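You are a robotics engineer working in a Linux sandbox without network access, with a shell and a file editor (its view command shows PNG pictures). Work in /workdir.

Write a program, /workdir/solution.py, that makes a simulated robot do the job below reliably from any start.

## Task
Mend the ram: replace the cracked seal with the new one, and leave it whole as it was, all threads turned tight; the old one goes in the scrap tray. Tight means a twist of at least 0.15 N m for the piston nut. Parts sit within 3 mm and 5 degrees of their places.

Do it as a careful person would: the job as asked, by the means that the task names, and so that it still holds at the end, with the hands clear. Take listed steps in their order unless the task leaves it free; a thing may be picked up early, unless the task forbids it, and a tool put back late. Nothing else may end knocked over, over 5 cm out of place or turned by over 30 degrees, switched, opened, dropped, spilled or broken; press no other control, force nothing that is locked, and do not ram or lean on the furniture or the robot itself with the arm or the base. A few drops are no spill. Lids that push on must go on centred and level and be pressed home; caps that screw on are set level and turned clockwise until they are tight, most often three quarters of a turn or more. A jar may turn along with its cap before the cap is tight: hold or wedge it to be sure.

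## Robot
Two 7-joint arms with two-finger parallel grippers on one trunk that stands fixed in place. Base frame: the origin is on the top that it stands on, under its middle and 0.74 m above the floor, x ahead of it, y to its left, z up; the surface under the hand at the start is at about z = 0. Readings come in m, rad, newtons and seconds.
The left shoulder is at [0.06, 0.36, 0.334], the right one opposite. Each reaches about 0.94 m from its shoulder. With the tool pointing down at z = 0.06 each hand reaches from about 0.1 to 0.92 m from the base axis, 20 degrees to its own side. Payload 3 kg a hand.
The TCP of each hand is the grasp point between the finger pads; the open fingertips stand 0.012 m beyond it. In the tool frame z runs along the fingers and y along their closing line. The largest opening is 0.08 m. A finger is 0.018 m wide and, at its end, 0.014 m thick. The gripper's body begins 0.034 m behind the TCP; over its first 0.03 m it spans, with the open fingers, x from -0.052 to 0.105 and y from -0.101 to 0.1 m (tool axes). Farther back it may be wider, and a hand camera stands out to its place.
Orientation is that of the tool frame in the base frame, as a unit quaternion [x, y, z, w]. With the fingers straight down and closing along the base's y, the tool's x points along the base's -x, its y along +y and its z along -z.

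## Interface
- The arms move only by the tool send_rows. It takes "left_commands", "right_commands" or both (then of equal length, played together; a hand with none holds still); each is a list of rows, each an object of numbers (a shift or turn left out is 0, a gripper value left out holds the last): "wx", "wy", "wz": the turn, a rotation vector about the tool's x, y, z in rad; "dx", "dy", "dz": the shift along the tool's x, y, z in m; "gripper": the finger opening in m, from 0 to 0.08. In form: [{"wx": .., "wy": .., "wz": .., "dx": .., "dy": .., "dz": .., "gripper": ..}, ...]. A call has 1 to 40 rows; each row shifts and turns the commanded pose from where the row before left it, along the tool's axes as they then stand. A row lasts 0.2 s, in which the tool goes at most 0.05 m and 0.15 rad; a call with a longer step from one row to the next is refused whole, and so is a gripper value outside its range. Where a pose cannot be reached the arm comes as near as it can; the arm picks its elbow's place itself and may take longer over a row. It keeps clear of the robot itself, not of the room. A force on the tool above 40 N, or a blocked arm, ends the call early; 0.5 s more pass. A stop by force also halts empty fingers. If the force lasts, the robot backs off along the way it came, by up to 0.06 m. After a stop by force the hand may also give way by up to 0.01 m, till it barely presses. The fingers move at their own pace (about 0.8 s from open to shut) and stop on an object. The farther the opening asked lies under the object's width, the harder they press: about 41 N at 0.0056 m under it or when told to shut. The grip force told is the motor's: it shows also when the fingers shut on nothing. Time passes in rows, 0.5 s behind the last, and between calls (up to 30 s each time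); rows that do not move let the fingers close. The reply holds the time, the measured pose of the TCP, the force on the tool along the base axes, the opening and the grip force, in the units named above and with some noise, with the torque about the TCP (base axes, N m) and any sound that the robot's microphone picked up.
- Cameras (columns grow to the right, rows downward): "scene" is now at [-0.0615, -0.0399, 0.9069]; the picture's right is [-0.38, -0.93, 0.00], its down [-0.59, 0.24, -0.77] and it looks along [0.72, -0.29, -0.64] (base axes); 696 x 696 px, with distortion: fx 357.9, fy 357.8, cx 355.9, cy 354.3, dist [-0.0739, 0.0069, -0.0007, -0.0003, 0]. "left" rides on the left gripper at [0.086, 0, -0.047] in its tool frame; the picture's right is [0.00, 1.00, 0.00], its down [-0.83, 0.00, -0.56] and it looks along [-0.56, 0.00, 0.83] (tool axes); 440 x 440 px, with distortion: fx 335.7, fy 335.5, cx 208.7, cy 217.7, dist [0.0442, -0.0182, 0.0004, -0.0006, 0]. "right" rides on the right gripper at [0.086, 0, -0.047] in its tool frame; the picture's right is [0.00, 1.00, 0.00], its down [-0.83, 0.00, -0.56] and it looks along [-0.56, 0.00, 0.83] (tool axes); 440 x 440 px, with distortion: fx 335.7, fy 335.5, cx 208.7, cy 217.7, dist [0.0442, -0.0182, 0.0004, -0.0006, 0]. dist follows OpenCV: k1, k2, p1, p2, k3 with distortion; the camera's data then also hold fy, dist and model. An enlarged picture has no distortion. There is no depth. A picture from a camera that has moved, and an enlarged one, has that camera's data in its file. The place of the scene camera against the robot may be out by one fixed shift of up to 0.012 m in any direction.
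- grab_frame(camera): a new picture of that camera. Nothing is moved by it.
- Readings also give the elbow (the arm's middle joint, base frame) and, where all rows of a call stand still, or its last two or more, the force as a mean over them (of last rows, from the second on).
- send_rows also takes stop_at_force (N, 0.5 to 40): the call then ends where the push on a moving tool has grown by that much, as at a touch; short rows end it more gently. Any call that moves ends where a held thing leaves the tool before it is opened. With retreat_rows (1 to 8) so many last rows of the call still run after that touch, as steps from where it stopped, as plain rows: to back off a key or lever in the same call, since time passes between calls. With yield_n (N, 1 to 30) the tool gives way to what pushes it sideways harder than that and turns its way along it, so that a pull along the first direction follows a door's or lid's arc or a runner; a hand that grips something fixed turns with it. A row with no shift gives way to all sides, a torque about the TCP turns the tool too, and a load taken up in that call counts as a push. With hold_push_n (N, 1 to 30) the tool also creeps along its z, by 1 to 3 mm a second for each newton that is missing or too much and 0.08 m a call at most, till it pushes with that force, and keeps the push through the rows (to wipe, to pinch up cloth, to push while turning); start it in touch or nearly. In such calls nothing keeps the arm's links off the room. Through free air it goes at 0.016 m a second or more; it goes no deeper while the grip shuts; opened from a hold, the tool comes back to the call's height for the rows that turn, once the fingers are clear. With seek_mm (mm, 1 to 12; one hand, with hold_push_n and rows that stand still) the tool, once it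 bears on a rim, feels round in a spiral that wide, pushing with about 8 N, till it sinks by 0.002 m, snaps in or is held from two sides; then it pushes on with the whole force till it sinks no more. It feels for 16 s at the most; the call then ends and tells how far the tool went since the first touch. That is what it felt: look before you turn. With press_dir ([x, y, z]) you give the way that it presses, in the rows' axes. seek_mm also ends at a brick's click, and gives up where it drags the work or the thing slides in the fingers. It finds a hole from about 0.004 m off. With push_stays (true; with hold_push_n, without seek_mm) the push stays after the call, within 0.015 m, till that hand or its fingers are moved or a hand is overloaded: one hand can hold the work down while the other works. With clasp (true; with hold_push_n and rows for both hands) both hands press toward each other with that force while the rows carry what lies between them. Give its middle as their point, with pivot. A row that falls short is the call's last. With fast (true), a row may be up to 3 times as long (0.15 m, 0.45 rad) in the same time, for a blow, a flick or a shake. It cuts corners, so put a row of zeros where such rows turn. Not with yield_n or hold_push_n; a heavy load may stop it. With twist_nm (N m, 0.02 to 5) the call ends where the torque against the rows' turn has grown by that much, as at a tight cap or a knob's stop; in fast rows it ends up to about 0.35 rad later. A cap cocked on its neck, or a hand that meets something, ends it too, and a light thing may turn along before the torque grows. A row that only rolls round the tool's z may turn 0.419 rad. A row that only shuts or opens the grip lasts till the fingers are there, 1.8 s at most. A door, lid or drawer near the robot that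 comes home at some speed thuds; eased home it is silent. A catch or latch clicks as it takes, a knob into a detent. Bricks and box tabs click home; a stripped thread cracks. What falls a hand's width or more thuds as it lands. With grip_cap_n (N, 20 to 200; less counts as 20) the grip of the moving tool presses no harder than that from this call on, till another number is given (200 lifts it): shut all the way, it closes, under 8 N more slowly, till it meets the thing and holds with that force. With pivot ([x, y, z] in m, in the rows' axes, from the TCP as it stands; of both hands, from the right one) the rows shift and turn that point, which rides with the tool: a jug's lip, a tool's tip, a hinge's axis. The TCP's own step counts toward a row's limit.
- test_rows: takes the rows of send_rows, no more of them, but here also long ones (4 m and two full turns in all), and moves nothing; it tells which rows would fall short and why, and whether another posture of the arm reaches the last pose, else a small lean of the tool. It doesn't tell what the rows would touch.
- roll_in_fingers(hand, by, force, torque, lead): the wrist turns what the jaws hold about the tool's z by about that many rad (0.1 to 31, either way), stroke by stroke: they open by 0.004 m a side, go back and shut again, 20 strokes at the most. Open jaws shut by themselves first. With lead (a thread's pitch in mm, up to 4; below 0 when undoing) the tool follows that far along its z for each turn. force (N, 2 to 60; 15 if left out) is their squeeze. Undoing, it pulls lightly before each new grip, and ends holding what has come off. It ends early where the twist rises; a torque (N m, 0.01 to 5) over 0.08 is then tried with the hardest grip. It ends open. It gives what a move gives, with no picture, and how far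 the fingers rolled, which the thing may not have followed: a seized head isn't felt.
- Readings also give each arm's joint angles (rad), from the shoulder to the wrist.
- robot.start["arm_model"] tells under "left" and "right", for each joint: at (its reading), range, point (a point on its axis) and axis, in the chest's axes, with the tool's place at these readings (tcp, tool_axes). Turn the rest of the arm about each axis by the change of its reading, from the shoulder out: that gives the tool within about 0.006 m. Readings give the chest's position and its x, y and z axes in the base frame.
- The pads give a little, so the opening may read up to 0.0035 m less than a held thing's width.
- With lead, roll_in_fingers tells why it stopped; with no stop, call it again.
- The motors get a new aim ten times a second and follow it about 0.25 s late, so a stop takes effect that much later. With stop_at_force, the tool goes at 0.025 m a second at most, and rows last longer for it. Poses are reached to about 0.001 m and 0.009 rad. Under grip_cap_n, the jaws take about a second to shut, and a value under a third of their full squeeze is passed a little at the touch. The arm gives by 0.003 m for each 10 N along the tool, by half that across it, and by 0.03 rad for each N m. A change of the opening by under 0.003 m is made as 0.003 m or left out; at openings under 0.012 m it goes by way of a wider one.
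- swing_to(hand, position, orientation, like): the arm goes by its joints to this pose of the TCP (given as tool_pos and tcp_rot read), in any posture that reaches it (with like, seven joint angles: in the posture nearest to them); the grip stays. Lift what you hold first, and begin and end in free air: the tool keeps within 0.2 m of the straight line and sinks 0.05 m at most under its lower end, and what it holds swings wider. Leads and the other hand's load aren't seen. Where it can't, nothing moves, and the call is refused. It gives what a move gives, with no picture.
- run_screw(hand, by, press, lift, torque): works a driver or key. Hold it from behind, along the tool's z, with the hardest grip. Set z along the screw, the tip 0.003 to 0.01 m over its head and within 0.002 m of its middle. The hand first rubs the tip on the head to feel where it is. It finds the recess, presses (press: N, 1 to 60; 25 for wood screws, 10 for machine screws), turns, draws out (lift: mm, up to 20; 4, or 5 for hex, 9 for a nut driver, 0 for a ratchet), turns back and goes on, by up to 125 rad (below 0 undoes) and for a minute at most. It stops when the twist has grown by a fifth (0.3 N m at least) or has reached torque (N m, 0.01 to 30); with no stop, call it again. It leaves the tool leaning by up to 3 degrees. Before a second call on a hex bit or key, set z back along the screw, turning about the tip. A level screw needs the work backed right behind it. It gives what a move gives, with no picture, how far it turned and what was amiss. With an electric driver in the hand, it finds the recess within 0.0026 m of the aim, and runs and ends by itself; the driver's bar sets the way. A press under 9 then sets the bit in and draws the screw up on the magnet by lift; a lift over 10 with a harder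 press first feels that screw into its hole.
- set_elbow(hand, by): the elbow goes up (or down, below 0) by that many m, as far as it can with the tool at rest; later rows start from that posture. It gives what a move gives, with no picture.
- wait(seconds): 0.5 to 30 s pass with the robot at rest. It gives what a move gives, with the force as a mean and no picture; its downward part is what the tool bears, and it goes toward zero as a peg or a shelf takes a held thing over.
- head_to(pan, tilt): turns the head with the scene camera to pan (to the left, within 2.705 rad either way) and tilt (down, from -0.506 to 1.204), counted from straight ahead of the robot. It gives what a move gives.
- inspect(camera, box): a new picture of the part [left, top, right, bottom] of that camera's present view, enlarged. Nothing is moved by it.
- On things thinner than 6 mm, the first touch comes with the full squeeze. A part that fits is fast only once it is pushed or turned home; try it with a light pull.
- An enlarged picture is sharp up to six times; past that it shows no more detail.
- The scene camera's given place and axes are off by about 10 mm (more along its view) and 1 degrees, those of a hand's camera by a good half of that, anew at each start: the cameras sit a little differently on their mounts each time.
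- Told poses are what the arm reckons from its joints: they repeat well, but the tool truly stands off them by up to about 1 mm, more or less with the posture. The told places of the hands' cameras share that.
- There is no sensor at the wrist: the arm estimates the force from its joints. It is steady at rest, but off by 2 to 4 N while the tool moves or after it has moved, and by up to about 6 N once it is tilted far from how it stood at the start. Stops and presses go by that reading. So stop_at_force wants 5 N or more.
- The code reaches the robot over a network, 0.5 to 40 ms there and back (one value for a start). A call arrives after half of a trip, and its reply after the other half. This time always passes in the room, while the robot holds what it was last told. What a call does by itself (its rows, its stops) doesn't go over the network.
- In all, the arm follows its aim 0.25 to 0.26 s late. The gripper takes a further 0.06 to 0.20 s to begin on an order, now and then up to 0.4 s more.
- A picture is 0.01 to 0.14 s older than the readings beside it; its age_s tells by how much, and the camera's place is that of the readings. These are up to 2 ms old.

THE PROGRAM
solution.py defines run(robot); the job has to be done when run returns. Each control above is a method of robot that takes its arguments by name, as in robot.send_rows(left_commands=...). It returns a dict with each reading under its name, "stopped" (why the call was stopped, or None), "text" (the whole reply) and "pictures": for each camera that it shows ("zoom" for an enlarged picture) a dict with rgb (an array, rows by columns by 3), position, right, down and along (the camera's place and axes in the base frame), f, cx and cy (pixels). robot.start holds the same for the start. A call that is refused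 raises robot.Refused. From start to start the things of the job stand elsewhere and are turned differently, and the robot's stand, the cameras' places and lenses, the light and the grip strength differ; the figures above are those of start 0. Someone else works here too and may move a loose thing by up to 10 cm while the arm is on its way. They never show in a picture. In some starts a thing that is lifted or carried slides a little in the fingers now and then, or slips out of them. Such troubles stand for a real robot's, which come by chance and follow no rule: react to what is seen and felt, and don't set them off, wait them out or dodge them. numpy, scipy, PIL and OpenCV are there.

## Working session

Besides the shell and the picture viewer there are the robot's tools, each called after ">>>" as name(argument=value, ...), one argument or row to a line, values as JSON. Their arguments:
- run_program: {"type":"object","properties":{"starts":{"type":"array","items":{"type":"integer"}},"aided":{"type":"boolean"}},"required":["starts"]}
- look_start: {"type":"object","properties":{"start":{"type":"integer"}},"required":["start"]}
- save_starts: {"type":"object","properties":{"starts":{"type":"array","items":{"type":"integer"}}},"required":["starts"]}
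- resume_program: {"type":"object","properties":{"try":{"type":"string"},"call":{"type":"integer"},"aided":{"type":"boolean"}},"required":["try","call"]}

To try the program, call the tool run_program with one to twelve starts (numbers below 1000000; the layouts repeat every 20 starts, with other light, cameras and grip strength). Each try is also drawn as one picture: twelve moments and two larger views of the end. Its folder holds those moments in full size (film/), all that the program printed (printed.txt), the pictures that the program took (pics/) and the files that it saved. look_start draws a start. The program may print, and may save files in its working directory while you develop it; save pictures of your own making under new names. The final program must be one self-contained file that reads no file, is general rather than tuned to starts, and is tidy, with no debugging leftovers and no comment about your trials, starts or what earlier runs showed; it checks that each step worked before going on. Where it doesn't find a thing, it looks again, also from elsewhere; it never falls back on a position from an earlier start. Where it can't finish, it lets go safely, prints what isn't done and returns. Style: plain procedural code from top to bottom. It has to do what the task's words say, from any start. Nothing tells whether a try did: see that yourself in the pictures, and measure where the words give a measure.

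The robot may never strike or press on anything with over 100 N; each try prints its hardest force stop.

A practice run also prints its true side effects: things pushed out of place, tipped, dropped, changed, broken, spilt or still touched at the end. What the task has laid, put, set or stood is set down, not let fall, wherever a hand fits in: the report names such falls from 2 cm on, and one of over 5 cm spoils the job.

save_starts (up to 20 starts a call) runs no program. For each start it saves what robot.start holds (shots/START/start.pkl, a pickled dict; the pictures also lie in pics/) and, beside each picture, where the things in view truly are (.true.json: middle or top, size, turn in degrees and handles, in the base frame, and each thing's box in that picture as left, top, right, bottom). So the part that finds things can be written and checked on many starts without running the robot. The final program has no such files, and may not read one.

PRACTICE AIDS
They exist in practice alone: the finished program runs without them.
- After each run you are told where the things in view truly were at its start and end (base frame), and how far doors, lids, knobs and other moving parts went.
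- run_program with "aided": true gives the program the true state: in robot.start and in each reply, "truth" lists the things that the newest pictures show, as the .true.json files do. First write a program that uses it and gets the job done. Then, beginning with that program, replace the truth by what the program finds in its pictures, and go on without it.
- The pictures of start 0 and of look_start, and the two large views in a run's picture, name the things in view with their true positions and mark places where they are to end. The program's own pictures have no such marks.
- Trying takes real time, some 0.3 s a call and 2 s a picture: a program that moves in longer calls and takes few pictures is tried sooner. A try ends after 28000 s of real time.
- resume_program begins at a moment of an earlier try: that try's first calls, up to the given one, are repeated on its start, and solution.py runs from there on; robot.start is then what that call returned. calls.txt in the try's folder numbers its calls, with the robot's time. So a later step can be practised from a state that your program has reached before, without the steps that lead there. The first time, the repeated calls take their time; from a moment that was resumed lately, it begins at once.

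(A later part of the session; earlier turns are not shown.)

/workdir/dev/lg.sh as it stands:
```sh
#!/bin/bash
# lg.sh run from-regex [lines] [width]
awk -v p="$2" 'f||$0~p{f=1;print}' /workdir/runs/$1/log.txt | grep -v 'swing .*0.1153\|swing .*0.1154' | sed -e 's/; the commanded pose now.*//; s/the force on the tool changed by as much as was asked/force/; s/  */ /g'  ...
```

```bash
cd /workdir && dev/lg.sh 022_start4 'mount new seal' 40 230; echo; dev/lg.sh 022_start11 'mount new seal' 70 230
```

```text
[ 647.9] mount new seal @325
[ 647.9] shift new seal (left 0.8378) @325
[ 647.9] pick new seal (<right c5.7 az-48 l13 [ 0.05 -0.1366 0.029 ]> <right c5.8 az132 l13 [ 0.05 -0.1366 0.029 ]> ..11) @325
[ 651.8] TRAVEL FAILED right [ 0.05 -0.1366 0.079 ] [ 0.1311 -0.3039 1.3319 3.0042 -1.9273 -0.1429 1.1047] at [ 0.4004 -0.5268 0.3504] [ 0.59 -0.675 -0.785 2.435 -0.651 1.477 -0.602]
[ 651.8] TRAVEL FAILED right [ 0.05 -0.1366 0.079 ] [ 0.1329 -0.3041 1.3287 3.0058 -1.9214 -0.1427 -2.0442] at [ 0.4004 -0.5268 0.3504] [ 0.59 -0.675 -0.785 2.435 -0.651 1.477 -0.602]
[ 651.8] TRAVEL FAILED right [ 0.0499 -0.1366 0.079 ] [ 0.2317 -0.2997 1.2842 3.0067 -1.9835 -0.0855 -1.812 ] at [ 0.4004 -0.5268 0.3504] [ 0.59 -0.675 -0.785 2.435 -0.651 1.477 -0.602]
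[ 651.8] TRAVEL FAILED right [ 0.0499 -0.1366 0.079 ] [ 0.2318 -0.2998 1.2846 3.0067 -1.9831 -0.0855 1.3297] at [ 0.4004 -0.5268 0.3504] [ 0.59 -0.675 -0.785 2.435 -0.651 1.477 -0.602]
[ 651.8] TRAVEL FAILED right [ 0.0497 -0.1368 0.0789] [ 0.3268 -0.5072 1.42 3.0036 -1.9672 -0.1092 -1.2207] at [ 0.4004 -0.5268 0.3504] [ 0.59 -0.675 -0.785 2.435 -0.651 1.477 -0.602]
[ 651.8] TRAVEL FAILED right [ 0.0499 -0.1367 0.0789] [ 0.284 -0.3384 1.3013 3.0067 -2.0109 -0.0648 -1.5935] at [ 0.4004 -0.5268 0.3504] [ 0.59 -0.675 -0.785 2.435 -0.651 1.477 -0.602]
[ 651.8] TRAVEL FAILED right [ 0.0498 -0.1367 0.0789] [ 0.3072 -0.4087 1.3578 3.0038 -2.0118 -0.0735 -1.3867] at [ 0.4004 -0.5268 0.3504] [ 0.59 -0.675 -0.785 2.435 -0.651 1.477 -0.602]
[ 651.8] TRAVEL FAILED right [ 0.0502 -0.1372 0.0796] [ 1.5194 -0.0962 -0.037 3.0013 -2.6469 0.1302 -1.2425] at [ 0.4004 -0.5268 0.3504] [ 0.59 -0.675 -0.785 2.435 -0.651 1.477 -0.602]
[ 651.8] first_reached (<right c5.7 az-48 l13 [ 0.05 -0.1366 0.029 ]> <right c5.8 az132 l13 [ 0.05 -0.1366 0.029 ]> ..11) 0.0654 -> None 6s
[ 651.8] pick -> None TRUE [0.054, -0.139, 0.016] y-122.0 t27 6s
[ 651.8] shift -> None TRUE [0.054, -0.139, 0.016] y-122.0 t27 6s
[ 651.8] shift new seal (left 0.8378) @328
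[ 651.8] pick new seal (<right c5.7 az-48 l13 [ 0.05 -0.1366 0.029 ]> <right c5.7 az132 l13 [ 0.05 -0.1366 0.029 ]> ..11) @328
[ 651.8] TRAVEL FAILED right [ 0.05 -0.1366 0.079 ] [ 0.1311 -0.3039 1.3319 3.0042 -1.9273 -0.1429 1.1047] at [ 0.4004 -0.5268 0.3504] [ 0.59 -0.675 -0.785 2.435 -0.651 1.477 -0.602]
[ 651.8] TRAVEL FAILED right [ 0.05 -0.1366 0.079 ] [ 0.1329 -0.3041 1.3287 3.0058 -1.9214 -0.1427 -2.0442] at [ 0.4004 -0.5268 0.3504] [ 0.59 -0.675 -0.785 2.435 -0.651 1.477 -0.602]
[ 651.8] TRAVEL FAILED right [ 0.0499 -0.1366 0.079 ] [ 0.2317 -0.2997 1.2842 3.0067 -1.9835 -0.0855 -1.812 ] at [ 0.4004 -0.5268 0.3504] [ 0.59 -0.675 -0.785 2.435 -0.651 1.477 -0.602]
[ 651.8] TRAVEL FAILED right [ 0.0499 -0.1366 0.079 ] [ 0.2318 -0.2998 1.2846 3.0067 -1.9831 -0.0855 1.3297] at [ 0.4004 -0.5268 0.3504] [ 0.59 -0.675 -0.785 2.435 -0.651 1.477 -0.602]
[ 651.8] TRAVEL FAILED right [ 0.0497 -0.1368 0.0789] [ 0.3268 -0.5072 1.42 3.0036 -1.9672 -0.1092 -1.2207] at [ 0.4004 -0.5268 0.3504] [ 0.59 -0.675 -0.785 2.435 -0.651 1.477 -0.602]
[ 651.8] TRAVEL FAILED right [ 0.0499 -0.1367 0.0789] [ 0.284 -0.3384 1.3013 3.0067 -2.0109 -0.0648 -1.5935] at [ 0.4004 -0.5268 0.3504] [ 0.59 -0.675 -0.785 2.435 -0.651 1.477 -0.602]
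[ 651.8] TRAVEL FAILED right [ 0.0498 -0.1367 0.0789] [ 0.3072 -0.4087 1.3578 3.0038 -2.0118 -0.0735 -1.3867] at [ 0.4004 -0.5268 0.3504] [ 0.59 -0.675 -0.785 2.435 -0.651 1.477 -0.602]
[ 651.8] TRAVEL FAILED right [ 0.0502 -0.1372 0.0796] [ 1.5194 -0.0962 -0.037 3.0013 -2.6469 0.1302 -1.2425] at [ 0.4004 -0.5268 0.3504] [ 0.59 -0.675 -0.785 2.435 -0.651 1.477 -0.602]
[ 651.8] first_reached (<right c5.7 az-48 l13 [ 0.05 -0.1366 0.029 ]> <right c5.7 az132 l13 [ 0.05 -0.1366 0.029 ]> ..11) 0.0654 -> None 3s
[ 651.8] pick -> None TRUE [0.054, -0.139, 0.016] y-122.0 t27 3s
[ 651.8] shift -> None TRUE [0.054, -0.139, 0.016] y-122.0 t27 4s
[ 651.8] shift new seal (left 0.8378) @328
[ 651.8] pick new seal (<right c5.7 az-48 l13 [ 0.05 -0.1366 0.029 ]> <right c5.7 az132 l13 [ 0.05 -0.1366 0.029 ]> ..11) @328
[ 651.8] TRAVEL FAILED right [ 0.05 -0.1366 0.079 ] [ 0.1311 -0.3039 1.3319 3.0042 -1.9273 -0.1429 1.1047] at [ 0.4004 -0.5268 0.3504] [ 0.59 -0.675 -0.785 2.435 -0.651 1.477 -0.602]
[ 651.8] TRAVEL FAILED right [ 0.05 -0.1366 0.079 ] [ 0.1329 -0.3041 1.3287 3.0058 -1.9214 -0.1427 -2.0442] at [ 0.4004 -0.5268 0.3504] [ 0.59 -0.675 -0.785 2.435 -0.651 1.477 -0.602]
[ 651.8] TRAVEL FAILED right [ 0.0499 -0.1366 0.079 ] [ 0.2317 -0.2997 1.2842 3.0067 -1.9835 -0.0855 -1.812 ] at [ 0.4004 -0.5268 0.3504] [ 0.59 -0.675 -0.785 2.435 -0.651 1.477 -0.602]
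[ 651.8] TRAVEL FAILED right [ 0.0499 -0.1366 0.079 ] [ 0.2318 -0.2998 1.2846 3.0067 -1.9831 -0.0855 1.3297] at [ 0.4004 -0.5268 0.3504] [ 0.59 -0.675 -0.785 2.435 -0.651 1.477 -0.602]
[ 651.8] TRAVEL FAILED right [ 0.0497 -0.1368 0.0789] [ 0.3268 -0.5072 1.42 3.0036 -1.9672 -0.1092 -1.2207] at [ 0.4004 -0.5268 0.3504] [ 0.59 -0.675 -0.785 2.435 -0.651 1.477 -0.602]
[ 651.8] TRAVEL FAILED right [ 0.0499 -0.1367 0.0789] [ 0.284 -0.3384 1.3013 3.0067 -2.0109 -0.0648 -1.5935] at [ 0.4004 -0.5268 0.3504] [ 0.59 -0.675 -0.785 2.435 -0.651 1.477 -0.602]
[ 651.8] TRAVEL FAILED right [ 0.0498 -0.1367 0.0789] [ 0.3072 -0.4087 1.3578 3.0038 -2.0118 -0.0735 -1.3867] at [ 0.4004 -0.5268 0.3504] [ 0.59 -0.675 -0.785 2.435 -0.651 1.477 -0.602]
[ 651.8] TRAVEL FAILED right [ 0.0502 -0.1372 0.0796] [ 1.5194 -0.0962 -0.037 3.0013 -2.6469 0.1302 -1.2425] at [ 0.4004 -0.5268 0.3504] [ 0.59 -0.675 -0.785 2.435 -0.651 1.477 -0.602]
[ 651.8] first_reached (<right c5.7 az-48 l13 [ 0.05 -0.1366 0.029 ]> <right c5.7 az132 l13 [ 0.05 -0.1366 0.029 ]> ..11) 0.0654 -> None 3s
[ 651.8] pick -> None TRUE [0.054, -0.139, 0.016] y-122.0 t27 3s
[ 651.8] shift -> None TRUE [0.054, -0.139, 0.016] y-122.0 t27 4s

[ 796.5] mount new seal @400
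[ 796.5] shift new seal (left 0.8378) @400
[ 796.5] pick new seal (<right c3.5 az116 l34 [ 0.1319 -0.0068 0.0295]> <left c4.8 az-24 l18 [ 0.1302 -0.0019 0.0279]>) @400
[ 803.6] first_reached (<right c3.5 az116 l34 [ 0.1319 -0.0068 0.0295]> <left c4.8 az-24 l18 [ 0.1302 -0.0019 0.0279]>) 0.0654 -> <right c3.5 az116 l34 [ 0.1319 -0.0068 0.0295]> 5s
[ 811.8] close_on right new seal ([ 0.1313 -0.0067 0.0169] tilt26) -> True TRUE [0.13, -0.006, 0.016] y128.0 t25 p[ 0.131 -0.0066 0.0296] op0.0493 F[0.0, -2.5, -2.3] 5s
[ 813.3] pick -> right TRUE [0.13, -0.006, 0.066] y128.0 t26 13s
[ 813.3] park right (left 0.8378) @413
[ 818.7] #415 send_rows: heard: thud | stopped in row 8 (right hand): the held thing left the tool; the commanded pose is now the measured one
[ 818.7] TRAVEL FAILED right [-0.242 -0.0326 0.0718] [ 2.184 0.4086 0.3845 2.4027 -1.3204 1.0811 -0.3947] at [ 0.1298 -0.0074 0.2893] [ 1.084 -0.747 0.244 2.96 0.965 0.656 1.705]
[ 818.7] first_reached (<right c6.9 az52 l50 [-0.242 -0.0326 0.0218]> <right c7.1 az82 l50 [-0.2404 -0.0332 0.0218]> ..1275) -> None 6s
[ 818.7] park -> False p[ 0.1298 -0.0074 0.2893] op0.0 F[-0.7, -2.1, -1.1] 9s
[ 818.7] recover new seal [ 0.1298 -0.0074 0.2893] @415
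[ 821.3] search new seal [ 0.1298 -0.0074 0.2893] @417
[ 826.8] swing right ([ 0.1152 -0.8478 0.4066] tilt6) -> True p[ 0.115 -0.8473 0.4067] op0.0798 F[0.5, -0.5, 0.4] 
[ 827.8] find_lying (#59) new seal [ 0.1298 -0.0074 0. ] -> (0.9333 ([0.0732 0.0745 0.015 ] tilt18)) TRUE [0.07, 0.062, 0.014] y-2.0 t159 
[ 841.1] find_flat (#60 #61) new seal [0.0755 0.0747 0.005 ] -> (0.9271 ([0.0753 0.0748 0.005 ] tilt0)) TRUE [0.07, 0.062, 0.014] y-2.0 t159 
[ 841.1] find_lying (#60 #61) new seal [0.0732 0.0745 0.015 ] -> (0.9271 ([0.0753 0.0748 0.005 ] tilt0)) TRUE [0.07, 0.062, 0.014] y-2.0 t159 
[ 841.1] look_closely new seal [0.0732 0.0745 0.015 ] -> True TRUE [0.07, 0.062, 0.014] y-2.0 t159 10s
[ 841.1] search -> None TRUE [0.07, 0.062, 0.014] y-2.0 t159 18s
[ 841.1] recover -> None TRUE [0.07, 0.062, 0.014] y-2.0 t159 20s
[ 841.1] shift -> None TRUE [0.07, 0.062, 0.014] y-2.0 t159 42s
[ 841.1] shift new seal (left 0.8378) @431
[ 841.1] pick new seal (<left c4.7 az60 l24 [0.0756 0.0755 0.0177]> <left c4.8 az52 l24 [0.0757 0.0754 0.0177]> ..10) @431
[ 845.2] TRAVEL FAILED left [0.0756 0.0755 0.0677] [ 1.7843 0.0373 -0.171 2.8897 2.2522 0.2528 -2.7108] at [0.0924 0.0696 0.3496] [ 0.407 -0.812 0.628 2.578 0.693 1.768 0.468]
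[ 845.2] TRAVEL FAILED left [0.0757 0.0754 0.0677] [ 1.7204 0.0284 -0.1175 2.9062 2.0843 0.2796 -2.6806] at [0.0924 0.0696 0.3496] [ 0.407 -0.812 0.628 2.578 0.693 1.768 0.468]
[ 845.2] TRAVEL FAILED left [0.0755 0.0755 0.0677] [ 1.8361 0.0474 -0.2199 2.8711 2.4251 0.2274 -2.7535] at [0.0924 0.0696 0.3496] [ 0.407 -0.812 0.628 2.578 0.693 1.768 0.468]
[ 845.2] TRAVEL FAILED left [0.0753 0.0756 0.0677] [-0.5022 0.8904 1.2486 3.0062 -2.3302 0.6584 1.3023] at [0.0924 0.0696 0.3496] [ 0.407 -0.812 0.628 2.578 0.693 1.768 0.468]
[ 845.2] TRAVEL FAILED left [0.0755 0.0756 0.0677] [ 1.8776 0.0577 -0.2675 2.8519 2.6047 0.2043 -2.8115] at [0.0924 0.0696 0.3496] [ 0.407 -0.812 0.628 2.578 0.693 1.768 0.468]
[ 845.2] swing left ([ 0.2123 -0.0702 0.35 ] tilt24) -> False p[0.0924 0.0696 0.3496] op0.0658 F[-0.9, 0.0, 0.4] 
[ 849.6] swing left ([0.5206 0.4437 0.5284] tilt2) -> True p[0.5204 0.4428 0.5286] op0.0658 F[-1.5, -0.5, -0.4] 
[ 849.6] swing left ([ 0.2123 -0.0702 0.35 ] tilt24) -> False p[0.5204 0.4428 0.5286] op0.0658 F[-1.5, -0.5, -0.4] 
[ 849.6] TRAVEL FAILED left [0.0754 0.0756 0.0677] [-0.5094 0.8907 1.2143 2.9886 -2.3177 0.5904 1.1328] at [0.5204 0.4428 0.5286] [-0.168 -0.3 -0.007 1.899 -0.003 1.504 0.003]
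[ 849.6] TRAVEL FAILED left [0.0752 0.0756 0.0677] [-0.4451 0.8008 1.303 3.0063 -2.3276 0.6597 1.5449] at [0.5204 0.4428 0.5286] [-0.168 -0.3 -0.007 1.899 -0.003 1.504 0.003]
[ 849.6] TRAVEL FAILED left [0.0753 0.0751 0.0666] [-0.3292 0.6198 1.3124 2.9442 -1.8983 0.4905 1.2001] at [0.5204 0.4428 0.5286] [-0.168 -0.3 -0.007 1.899 -0.003 1.504 0.003]
[ 849.6] first_reached (<left c4.7 az60 l24 [0.0756 0.0755 0.0177]> <left c4.8 az52 l24 [0.0757 0.0754 0.0177]> ..10) 0.0654 -> None 8s
[ 849.6] pick -> None TRUE [0.07, 0.062, 0.014] y-2.0 t159 8s
[ 849.6] shift -> None TRUE [0.07, 0.062, 0.014] y-2.0 t159 8s
[ 849.6] shift new seal (left 0.8378) @435
[ 849.6] pick new seal (<left c4.6 az60 l24 [0.0756 0.0755 0.0177]> <left c4.7 az52 l24 [0.0757 0.0754 0.0177]> ..10) @435
[ 849.6] TRAVEL FAILED left [0.0756 0.0755 0.0677] [ 1.7843 0.0373 -0.171 2.8897 2.2522 0.2528 -2.7108] at [0.5204 0.4428 0.5286] [-0.168 -0.3 -0.007 1.899 -0.003 1.504 0.003]
[ 849.6] TRAVEL FAILED left [0.0757 0.0754 0.0677] [ 1.7204 0.0284 -0.1175 2.9062 2.0843 0.2796 -2.6806] at [0.5204 0.4428 0.5286] [-0.168 -0.3 -0.007 1.899 -0.003 1.504 0.003]
[ 849.6] TRAVEL FAILED left [0.0755 0.0755 0.0677] [ 1.8361 0.0474 -0.2199 2.8711 2.4251 0.2274 -2.7535] at [0.5204 0.4428 0.5286] [-0.168 -0.3 -0.007 1.899 -0.003 1.504 0.003]
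[ 849.6] TRAVEL FAILED left [0.0753 0.0756 0.0677] [-0.5022 0.8904 1.2486 3.0062 -2.3302 0.6584 1.3023] at [0.5204 0.4428 0.5286] [-0.168 -0.3 -0.007 1.899 -0.003 1.504 0.003]
[ 849.6] swing left ([ 0.2123 -0.0702 0.35 ] tilt24) -> False p[0.5204 0.4428 0.5286] op0.0658 F[-1.5, -0.5, -0.4] 
[ 853.7] swing left ([0.478 0.5709 0.5284] tilt2) -> True p[0.4772 0.5705 0.5284] op0.0658 F[-0.5, -0.8, -1.1] 
[ 853.7] swing left ([ 0.2123 -0.0702 0.35 ] tilt24) -> False p[0.4772 0.5705 0.5284] op0.0658 F[-0.5, -0.8, -1.1] 
[ 853.7] TRAVEL FAILED left [0.0754 0.0756 0.0677] [-0.5094 0.8907 1.2143 2.9886 -2.3177 0.5904 1.1328] at [0.4772 0.5705 0.5284] [-0.447 -0.3 -0.017 1.899 -0.002 1.504 0.002]
[ 853.7] TRAVEL FAILED left [0.0755 0.0756 0.0677] [ 1.8776 0.0577 -0.2675 2.8519 2.6047 0.2043 -2.8115] at [0.4772 0.5705 0.5284] [-0.447 -0.3 -0.017 1.899 -0.002 1.504 0.002]
[ 853.7] TRAVEL FAILED left [0.0752 0.0756 0.0677] [-0.4451 0.8008 1.303 3.0063 -2.3276 0.6597 1.5449] at [0.4772 0.5705 0.5284] [-0.447 -0.3 -0.017 1.899 -0.002 1.504 0.002]
[ 853.7] TRAVEL FAILED left [0.0753 0.0751 0.0666] [-0.3292 0.6198 1.3124 2.9442 -1.8983 0.4905 1.2001] at [0.4772 0.5705 0.5284] [-0.447 -0.3 -0.017 1.899 -0.002 1.504 0.002]
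[ 853.7] first_reached (<left c4.6 az60 l24 [0.0756 0.0755 0.0177]> <left c4.7 az52 l24 [0.0757 0.0754 0.0177]> ..10) 0.0654 -> None 5s
[ 853.7] pick -> None TRUE [0.07, 0.062, 0.014] y-2.0 t159 5s
[ 853.7] shift -> None TRUE [0.07, 0.062, 0.014] y-2.0 t159 6s
[ 853.7] shift new seal (left 0.8378) @436
[ 853.7] pick new seal (<left c4.6 az60 l24 [0.0756 0.0755 0.0177]> <left c4.7 az52 l24 [0.0757 0.0754 0.0177]> ..10) @436
[ 853.7] TRAVEL FAILED left [0.0756 0.0755 0.0677] [ 1.7843 0.0373 -0.171 2.8897 2.2522 0.2528 -2.7108] at [0.4772 0.5705 0.5284] [-0.447 -0.3 -0.017 1.899 -0.002 1.504 0.002]
[ 853.7] TRAVEL FAILED left [0.0757 0.0754 0.0677] [ 1.7204 0.0284 -0.1175 2.9062 2.0843 0.2796 -2.6806] at [0.4772 0.5705 0.5284] [-0.447 -0.3 -0.017 1.899 -0.002 1.504 0.002]
[ 853.7] TRAVEL FAILED left [0.0755 0.0755 0.0677] [ 1.8361 0.0474 -0.2199 2.8711 2.4251 0.2274 -2.7535] at [0.4772 0.5705 0.5284] [-0.447 -0.3 -0.017 1.899 -0.002 1.504 0.002]
[ 853.7] TRAVEL FAILED left [0.0753 0.0756 0.0677] [-0.5022 0.8904 1.2486 3.0062 -2.3302 0.6584 1.3023] at [0.4772 0.5705 0.5284] [-0.447 -0.3 -0.017 1.899 -0.002 1.504 0.002]
[ 853.7] swing left ([ 0.2123 -0.0702 0.35 ] tilt24) -> False p[0.4772 0.5705 0.5284] op0.0658 F[-0.5, -0.8, -1.1] 
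[ 858.7] swing left ([0.4446 0.6269 0.5284] tilt2) -> True p[0.4454 0.6267 0.5282] op0.0658 F[-1.3, -1.8, -0.7] 
[ 858.7] swing left ([ 0.2123 -0.0702 0.35 ] tilt24) -> False p[0.4454 0.6267 0.5282] op0.0658 F[-1.3, -1.8, -0.7] 
[ 858.7] TRAVEL FAILED left [0.0754 0.0756 0.0677] [-0.5094 0.8907 1.2143 2.9886 -2.3177 0.5904 1.1328] at [0.4454 0.6267 0.5282] [-0.618 -0.3 0.01 1.901 0.002 1.497 -0.002]
[ 858.7] TRAVEL FAILED left [0.0755 0.0756 0.0677] [ 1.8776 0.0577 -0.2675 2.8519 2.6047 0.2043 -2.8115] at [0.4454 0.6267 0.5282] [-0.618 -0.3 0.01 1.901 0.002 1.497 -0.002]
[ 858.7] TRAVEL FAILED left [0.0752 0.0756 0.0677] [-0.4451 0.8008 1.303 3.0063 -2.3276 0.6597 1.5449] at [0.4454 0.6267 0.5282] [-0.618 -0.3 0.01 1.901 0.002 1.497 -0.002]
[ 858.7] TRAVEL FAILED left [0.0753 0.0751 0.0666] [-0.3292 0.6198 1.3124 2.9442 -1.8983 0.4905 1.2001] at [0.4454 0.6267 0.5282] [-0.618 -0.3 0.01 1.901 0.002 1.497 -0.002]
[ 858.7] first_reached (<left c4.6 az60 l24 [0.0756 0.0755 0.0177]> <left c4.7 az52 l24 [0.0757 0.0754 0.0177]> ..10) 0.0654 -> None 6s
[ 858.7] pick -> None TRUE [0.07, 0.062, 0.014] y-2.0 t159 6s
[ 858.7] shift -> None TRUE [0.07, 0.062, 0.014] y-2.0 t159 6s
[ 858.7] shift new seal (left 0.8378) @437
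```

```bash
cd /workdir && grep -n "force on the tool\|blocked\|heard" runs/022_start11/log.txt | cut -c1-220 | head; echo; grep -n "search\|recover\|heard\|left the tool" runs/022_start0/log.txt | cut -c1-200 | head -30; cat dev/off.py; ls runs/022_start6/*.pkl | tail -5
```

```text
68:[ 391.2]    #156 send_rows: stopped in row 4 (left hand): the force on the tool changed by as much as was asked; the commanded pose now lies on the row's line, as far along as the tool got
71:[ 405.1]    #168 send_rows: stopped in row 23 (left hand): the force on the tool changed by as much as was asked; the commanded pose now lies on the row's line, as far along as the tool got
72:[ 406.6]    #169 send_rows: stopped in row 5 (left hand): the force on the tool changed by as much as was asked; the commanded pose now lies on the row's line, as far along as the tool got
146:[ 561.8]    #277 swing_to: heard: thud | stopped (left hand): the held thing left the tool; the commanded pose is now the measured one
180:[ 681.0]    #331 swing_to: stopped (left hand): the force on the tool passed its limit at 54 N (the readings are from after the stop); the commanded pose is now the measured one
195:[ 746.8]    #369 send_rows: stopped in row 4 (left hand): the force on the tool changed by as much as was asked; the commanded pose now lies on the row's line, as far along as the tool got
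196:[ 748.4]    #370 send_rows: stopped in row 5 (left hand): the force on the tool changed by as much as was asked; the commanded pose now lies on the row's line, as far along as the tool got
225:[ 818.7]    #415 send_rows: heard: thud | stopped in row 8 (right hand): the held thing left the tool; the commanded pose is now the measured one

19:[  88.8]  search new seal [ 0.549 -0.06  -0.   ] @55
25:[ 108.9]  search -> None TRUE [0.52, -0.183, 0.005] y-76.0 t0  17s
37:[ 324.5]    #90 send_rows: heard: thud | stopped in row 9 (left hand): the held thing left the tool; the commanded pose is now the measured one
41:[ 324.5]  recover piston nut [0.6616 0.0601 0.1672] @90
42:[ 326.8]   search piston nut [0.6616 0.0601 0.1672] @92
68:[ 627.5]   search -> None TRUE [0.55, -0.06, 0.188] y12.0 t1  496s
69:[ 627.5]  recover -> None TRUE [0.55, -0.06, 0.188] y12.0 t1  497s
86:[ 686.3]  recover cushion sleeve [ 0.5505 -0.0571  0.2002] @165
90:[ 700.9]  recover -> None TRUE [0.55, -0.06, 0.136] y0.0 t0  18s
178:[ 968.8]    #360 send_rows: stopped in row 4 (left hand): the held thing left the tool; the commanded pose is now the measured one
182:[ 968.8]  recover new seal [ 0.5172 -0.1853  0.1716] @360
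183:[ 971.3]   search new seal [ 0.5172 -0.1853  0.1716] @362
190:[ 993.9]   search -> None TRUE [0.52, -0.183, 0.005] y-76.0 t0  19s
191:[ 993.9]  recover -> None TRUE [0.52, -0.183, 0.005] y-76.0 t0  21s
197:[1010.0]   search new seal [ 0.5213 -0.1734  0.0051] @385
203:[1032.8]   search -> None TRUE [0.52, -0.183, 0.005] y-76.0 t0  20s
221:[1083.5]  recover new seal [ 0.5461 -0.0639  0.1998] @434
225:[1103.8]  recover -> None TRUE [0.52, -0.183, 0.005] y-76.0 t0  19s
237:[1133.5]   recover new seal [ 0.5675 -0.2407  0.0675] @468
238:[1135.5]    search new seal [ 0.5675 -0.2407  0.0675] @470
"""offline helpers: load the sources, build a world from the truth"""
import glob,json,pickle,time,sys
for f in sorted(glob.glob('/workdir/dev/src/*.py')): exec(compile(open(f).read(),f,'exec'))
np.set_printoptions(precision=3,suppress=True,linewidth=220)
def world(i):
    st=pickle.load(open(f'/workdir/shots/{i}/start.pkl','rb'))
    for h in OTHER: load_arm(h,st)
    d={}
    for c in ('scene','left','right'):
        for t in json.load(open(f'/workdir/shots/{i}/pics/000_{c}.true.json'))['things']: d[t['name']]=t
    FIXED.clear(); LYING.clear(); STATE['on rod']=[NUT]+RINGS+[OLD_SEAL]
    P=lambda t:(np.array(t.get('centre',t.get('top')))*[1,1,0],turned(UP*np.radians(t['yaw'])))
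    FIXED['ram']=P(d['piston nut']); FIXED['tray']=P(d['ram scrap']); c,R=P(d['leaflet']); FIXED['leaflet']=(c-R@[0,0.0965,0],R)
    if 'seal block' in d: FIXED['block']=P(d['seal block'])
    LYING[NEW_SEAL]=(np.array(d['new seal']['centre']),LEVEL)
    return d

def shot(f,mount=False):
    """loads a saved picture as a view"""
    D=pickle.load(open(f,'rb')); STATE['readings']=D['r']
    if mount:
        MOUNT.update(D['MOUNT']); WOOD.update(D['WOOD']); FIXED.clear(); FIXED.update(D['FIXED']); LYING.clear(); LYING.update(D['LYING']); ARMS.update(D['ARMS']); STATE.update(D['STATE'])
    v=view_of(D['cam'],D['pic']); v['rgb']=np.array(D['pic']['rgb']); v['truth']=D['truth']; v['file']=f; return v
def truth(i):
    d={}
    for f in sorted(glob.glob(f'/workdir/ds/{i}/s*.pkl')):
        for t in pickle.load(open(f,'rb'))['truth']: d[t['name']]=t
    return d
def TP(t,z=0): return np.array(t.get('centre',t.get('top')))*[1,1,z],turned(UP*np.radians(t['yaw']))
def draw(v,items,scale=2,box=None):
    im=cv2.resize(v['rgb'],None,fx=scale,fy=scale,interpolation=cv2.INTER_CUBIC)
    for k,it in enumerate(items):
        pts=it[:,0] if it.ndim==3 else it
        for p in project(v,pts): cv2.circle(im,tuple(int(round(x*16)) for x in (p+0.5)*scale-0.5),16,[(0,255,0),(255,0,255),(0,255,255),(255,255,0),(255,0,0)][k%5],-1,cv2.LINE_AA,4)
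    if box is not None:
        c=((project(v,box[0])+0.5)*scale).astype(int); h=int(box[1]*pixels_per_metre(v,box[0])*scale)
        im=cv2.copyMakeBorder(im,h,h,h,h,cv2.BORDER_CONSTANT); c=np.clip(c,0,len(im)-2*h); im=im[c[1]:c[1]+2*h,c[0]:c[0]+2*h]
    return im
def sheet(ims,cols,size,out='/workdir/v/a.png'):
    rows=(len(ims)+cols-1)//cols; M=np.zeros((rows*size,cols*size,3),np.uint8)
    for k,im in enumerate(ims): M[k//cols*size:(k//cols+1)*size,k%cols*size:(k%cols+1)*size]=cv2.resize(im,(size,size),interpolation=cv2.INTER_AREA if len(im)>size else cv2.INTER_CUBIC)
    cv2.imwrite(out,M[...,::-1])
def fresh():
    for c in ('scene','left','right'): MOUNT[c]=np.zeros(6)

def setup(i):
    world(i); LYING.clear(); M,F,W,P=pickle.load(open(f'/workdir/dev/cal{i}.pkl','rb')); MOUNT.update(M); FIXED.update(F); WOOD.update(W)
    v=shot(sorted(glob.glob(f'/workdir/ds/{i}/s*.pkl'))[0])
    for h in OTHER: ARMS[h]['ram']=P[h]
    spots=bench_spots(v,0.03); STATE['bare']=spots[colour_shares(v,'wood',grid_round(np.zeros(3),0.06,0.01),spots)>0.9]
    LYING[NEW_SEAL]=pickle.load(open(f'/workdir/dev/seal{i}.pkl','rb')); STATE['hand']={}
    return v
def deg(w): return '%s %.1f az%.0f l%.0f'%(w['hand'][0],w['cost'],np.degrees(bearing(w['pose'][1][:,0])),np.degrees(np.arccos(-w['pose'][1][2,2])))
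runs/022_start6/s054_set_down.pkl
runs/022_start6/s055_aim_at_rod.pkl
runs/022_start6/s056_set_down.pkl
runs/022_start6/s057_aim_at_rod.pkl
runs/022_start6/s058_set_down.pkl
```

```bash
cd /workdir && sed -n 26,92p runs/022_start0/log.txt | sed -e 's/; the commanded pose .*//; s/the force on the tool changed by as much as was asked/force/; s/  */ /g' | cut -c1-200
```

```text
[ 108.9] survey -> None 109s
[ 108.9] strip piston nut @66
[ 116.8] swing right ([ 0.1154 -0.8476 0.4071] tilt6) -> True p[ 0.1154 -0.8478 0.4065] op0.08 F[1.0, -2.2, 1.7] 
[ 126.5] first_reached (<left c0.2 az90 l0 [ 0.549 -0.06 0.1655]> <left c0.2 az150 l0 [ 0.549 -0.06 0.1655]> ..6) 0.0330 -> <left c0.2 az90 l0 [ 0.549 -0.06 0.1655]> 12s
[ 127.6] find_nut #24 ([ 0.5488 -0.06 0. ] tilt0) -> ([ 0.5488 -0.0605 0.1577] tilt0) 
[ 135.3] close_on left piston nut ([ 0.5488 -0.06 0.1575] tilt0) -> True TRUE [0.55, -0.06, 0.157] y0.0 t0 p[ 0.5501 -0.0593 0.1653] op0.0184 F[1.5, 0.0, 0.0] 9s
[ 135.3] grip_nut -> (<left c0.2 az90 l0 [ 0.5488 -0.06 0.1655]> 0.0000) 22s
[ 198.8] #83 roll_in_fingers: fingers rolled: -15.708 | strokes: 6 p[ 0.55 -0.061 0.17 ] q7 2.07 op0.0296 TRUE [0.55, -0.06, 0.162] y180.0 t0
[ 271.9] #84 roll_in_fingers: fingers rolled: -15.708 | strokes: 6 p[ 0.55 -0.0598 0.1739] q7 2.07 op0.0294 TRUE [0.55, -0.06, 0.166] y0.0 t0
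[ 316.3] #85 roll_in_fingers: fingers rolled: -9.425 | strokes: 4 | stopped: it has come off its thread and is still held p[ 0.5499 -0.0606 0.1821] q7 2.08 op0.0186 TRUE [0.55, -0.06, 0.174] y-180.0 t
[ 321.6] park left None @88
[ 324.5] #90 send_rows: heard: thud | stopped in row 9 (left hand): the held thing left the tool
[ 324.5] TRAVEL FAILED left [0.66 0.0607 0.0648] [ 0.463 0.7341 0. 1.7116 0. 0.6959 -1.1089] at [0.6616 0.0601 0.1672] [ 0.562 0.559 -0.115 1.716 0.087 0.867 -1.171]
[ 324.5] first_reached (<left c1.4 az90 l0 [0.66 0.0607 0.0148]> <left c1.4 az120 l0 [0.6596 0.0606 0.0148]> ..337) -> None 3s
[ 324.5] park -> False p[0.6616 0.0601 0.1672] op0.0 F[0.5, -0.4, -0.7] 4s
[ 324.5] recover piston nut [0.6616 0.0601 0.1672] @90
[ 326.8] search piston nut [0.6616 0.0601 0.1672] @92
[ 331.6] swing left ([0.1153 0.8478 0.4069] tilt6) -> True p[0.1151 0.8475 0.4062] op0.08 F[-0.2, 0.5, -0.2] 
[ 332.7] find_lying (#26) piston nut [0.6616 0.0601 0. ] -> (0.0000 None) TRUE [0.55, -0.06, 0.188] y12.0 t1 10s
[ 332.7] find_lying (#27) piston nut [0.4016 0.0601 0. ] -> (0.0000 None) TRUE [0.55, -0.06, 0.188] y12.0 t1 11s
[ 332.7] find_lying (#28) piston nut [ 0.6616 -0.1999 0. ] -> (0.2357 ([ 0.5787 -0.0283 0.0125] tilt90)) TRUE [0.55, -0.06, 0.188] y12.0 t1 3s
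[ 332.7] find_lying (#29) piston nut [0.9216 0.0601 0. ] -> (0.0000 None) TRUE [0.55, -0.06, 0.188] y12.0 t1 
[ 332.7] find_lying (#30) piston nut [ 0.4016 -0.1999 0. ] -> (0.3214 ([ 0.5586 -0.0926 0.0123] tilt89)) TRUE [0.55, -0.06, 0.188] y12.0 t1 
[ 332.7] find_lying (#31) piston nut [ 0.9216 -0.1999 0. ] -> (0.0000 None) TRUE [0.55, -0.06, 0.188] y12.0 t1 
[ 332.7] find_lying (#32) piston nut [0.4016 0.3201 0. ] -> (0.0000 None) TRUE [0.55, -0.06, 0.188] y12.0 t1 26s
[ 332.7] find_lying (#33) piston nut [0.9216 0.3201 0. ] -> (0.0000 None) TRUE [0.55, -0.06, 0.188] y12.0 t1 18s
[ 332.7] find_lying (#34) piston nut [ 0.6616 -0.4599 0. ] -> (0.3929 ([ 0.6559 -0.4354 0.0138] tilt64)) TRUE [0.55, -0.06, 0.188] y12.0 t1 28s
[ 332.7] find_lying (#35) piston nut [1.1816 0.0601 0. ] -> (0.0000 None) TRUE [0.55, -0.06, 0.188] y12.0 t1 
[ 332.7] find_lying (#36) piston nut [0.1416 0.0601 0. ] -> (0.1286 ([-0.0036 -0.042 0.0125] tilt90)) TRUE [0.55, -0.06, 0.188] y12.0 t1 5s
[ 332.7] find_lying (#37) piston nut [ 0.1416 -0.1999 0. ] -> (0.2357 ([ 0.0187 -0.0418 0.0125] tilt90)) TRUE [0.55, -0.06, 0.188] y12.0 t1 7s
[ 332.7] find_lying (#38) piston nut [0.1416 0.3201 0. ] -> (0.6880 ([0.04 0.2595 0.0143] tilt59)) TRUE [0.55, -0.06, 0.188] y12.0 t1 21s
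[ 332.7] find_lying (#39) piston nut [1.1816 0.3201 0. ] -> (0.7426 ([1.1705 0.4144 0.0132] tilt35)) TRUE [0.55, -0.06, 0.188] y12.0 t1 8s
[ 332.7] find_lying (#40) piston nut [ 1.1816 -0.1999 0. ] -> (0.5059 ([ 1.1748 -0.3971 0.0103] tilt34)) TRUE [0.55, -0.06, 0.188] y12.0 t1 
[ 332.7] find_lying (#41) piston nut [ 0.9216 -0.4599 0. ] -> (0.6230 ([ 0.9559 -0.436 0.014 ] tilt64)) TRUE [0.55, -0.06, 0.188] y12.0 t1 28s
[ 332.7] find_lying (#42) piston nut [ 0.4016 -0.4599 0. ] -> (0.3876 ([ 0.5873 -0.435 0.0137] tilt64)) TRUE [0.55, -0.06, 0.188] y12.0 t1 30s
[ 332.7] find_lying (#43) piston nut [ 1.1816 -0.4599 0. ] -> (0.6580 ([ 1.1705 -0.4084 0.0132] tilt35)) TRUE [0.55, -0.06, 0.188] y12.0 t1 30s
[ 332.7] find_lying (#44) piston nut [ 0.1416 -0.4599 0. ] -> (0.7236 ([ 0.0678 -0.2796 0.0125] tilt89)) TRUE [0.55, -0.06, 0.188] y12.0 t1 43s
[ 332.7] find_lying (#45) piston nut [-0.1184 0.0601 0. ] -> (0.1929 ([ 0.0215 -0.0418 0.0125] tilt90)) TRUE [0.55, -0.06, 0.188] y12.0 t1 34s
[ 332.7] look_closely piston nut [1.1705 0.4144 0.0132] -> False TRUE [0.55, -0.06, 0.188] y12.0 t1 
[ 621.4] swing left ([ 0.0903 -0.1301 0.3 ] tilt48) -> True p[ 0.09 -0.1298 0.2999] op0.08 F[0.3, -2.9, -0.5] 19s
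[ 627.5] find_lying (#46 #47) piston nut [ 0.0678 -0.2796 0.0125] -> (0.8833 ([ 0.0194 -0.2649 0.0121] tilt86)) TRUE [0.55, -0.06, 0.188] y12.0 t1 13s
[ 627.5] look_closely piston nut [ 0.0678 -0.2796 0.0125] -> True TRUE [0.55, -0.06, 0.188] y12.0 t1 38s
[ 627.5] search -> None TRUE [0.55, -0.06, 0.188] y12.0 t1 496s
[ 627.5] recover -> None TRUE [0.55, -0.06, 0.188] y12.0 t1 497s
[ 627.5] strip -> None TRUE [0.55, -0.06, 0.188] y12.0 t1 733s
[ 627.5] strip thick washer @126
[ 646.1] swing left ([ 0.549 -0.0572 0.35 ] tilt48) -> True p[ 0.5492 -0.0568 0.3495] op0.0461 F[-0.7, -2.0, 0.0] 
[ 648.1] first_reached (<left c0.1 az-90 l48 [ 0.549 -0.0572 0.161 ]> <left c0.1 az-105 l48 [ 0.5497 -0.0573 0.161 ]> ..20) 0.0460 -> <left c0.1 az-90 l48 [ 0.549 -0.0572 0.161 ]> 13s
[ 656.8] close_on left thick washer ([ 0.5491 -0.0602 0.148 ] tilt0) -> True TRUE [0.55, -0.06, 0.148] y0.0 t0 p[ 0.5496 -0.0574 0.1607] op0.0307 F[3.3, -3.3, -1.0] 11s
[ 659.9] park left None @143
[ 663.4] first_reached (<left c1.4 az-90 l48 [0.6899 0.0028 0.0152]> <left c1.4 az-120 l48 [0.6913 0.0024 0.0152]> ..148) -> <left c1.4 az-90 l48 [0.6899 0.0028 0.0152]> 3s
[ 668.0] bear_down left 0.0135 5 -> 0.0000 TRUE [0.55, -0.06, 0.148] y0.0 t0 p[0.6906 0.0029 0.0152] op0.0307 F[-0.6, -1.7, 3.8] 
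[ 670.3] find_flat (#49) thick washer [0.6906 0.0002 0.0025] -> (0.9174 ([0.6893 0.0004 0.0025] tilt0)) TRUE [0.55, -0.06, 0.148] y0.0 t0 
[ 670.3] set_down <left c1.4 az-90 l48 [0.6899 0.0028 0.0152]> -> True 6s
[ 670.3] park -> True p[0.6888 0.0024 0.0635] op0.0397 F[1.0, -2.2, -0.7] 10s
[ 670.3] strip -> None TRUE [0.55, -0.06, 0.148] y0.0 t0 39s
[ 670.3] strip cushion sleeve @151
[ 673.5] first_reached (<left c0.1 az-120 l48 [ 0.5504 -0.0575 0.1442]> <left c0.1 az-105 l48 [ 0.5497 -0.0573 0.1442]> ..20) 0.0400 -> <left c0.1 az-120 l48 [ 0.5504 -0.0575 0.1442]> 
[ 682.4] close_on left cushion sleeve ([ 0.5494 -0.0597 0.1355] tilt0) -> True TRUE [0.55, -0.06, 0.136] y0.0 t0 p[ 0.5515 -0.0573 0.1443] op0.0253 F[0.1, -1.5, 0.4] 9s
[ 684.2] #163 send_rows: stopped in row 4 (left hand): force
[ 686.3] recover cushion sleeve [ 0.5505 -0.0571 0.2002] @165
[ 691.0] first_reached (<left c0.0 az-120 l48 [ 0.5504 -0.0575 0.1442]> <left c0.0 az-135 l48 [ 0.551 -0.058 0.1442]> ..20) 0.0400 -> <left c0.0 az-120 l48 [ 0.5504 -0.0575 0.1442]> 
[ 699.3] bear_down left 0.0394 10 -> 0.0003 p[ 0.5517 -0.0591 0.1605] op0.0157 F[1.2, -2.4, 8.2] 8s
[ 700.9] press_on left cushion sleeve 10 -> 0.0003 TRUE [0.55, -0.06, 0.136] y0.0 t0 p[ 0.5496 -0.0569 0.213 ] op0.0157 F[0.0, -1.5, -0.8] 13s
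[ 700.9] recover -> None TRUE [0.55, -0.06, 0.136] y0.0 t0 18s
[ 703.5] first_reached (<left c0.0 az-120 l48 [ 0.5504 -0.0575 0.1442]> <left c0.0 az-135 l48 [ 0.551 -0.058 0.1442]> ..20) 0.0400 -> <left c0.0 az-120 l48 [ 0.5504 -0.0575 0.1442]> 
[ 712.5] close_on left cushion sleeve ([ 0.5492 -0.0594 0.1355] tilt0) -> True TRUE [0.55, -0.06, 0.136] y0.0 t0 p[ 0.5509 -0.0577 0.1441] op0.0251 F[-0.1, -2.3, 0.4] 8s
```

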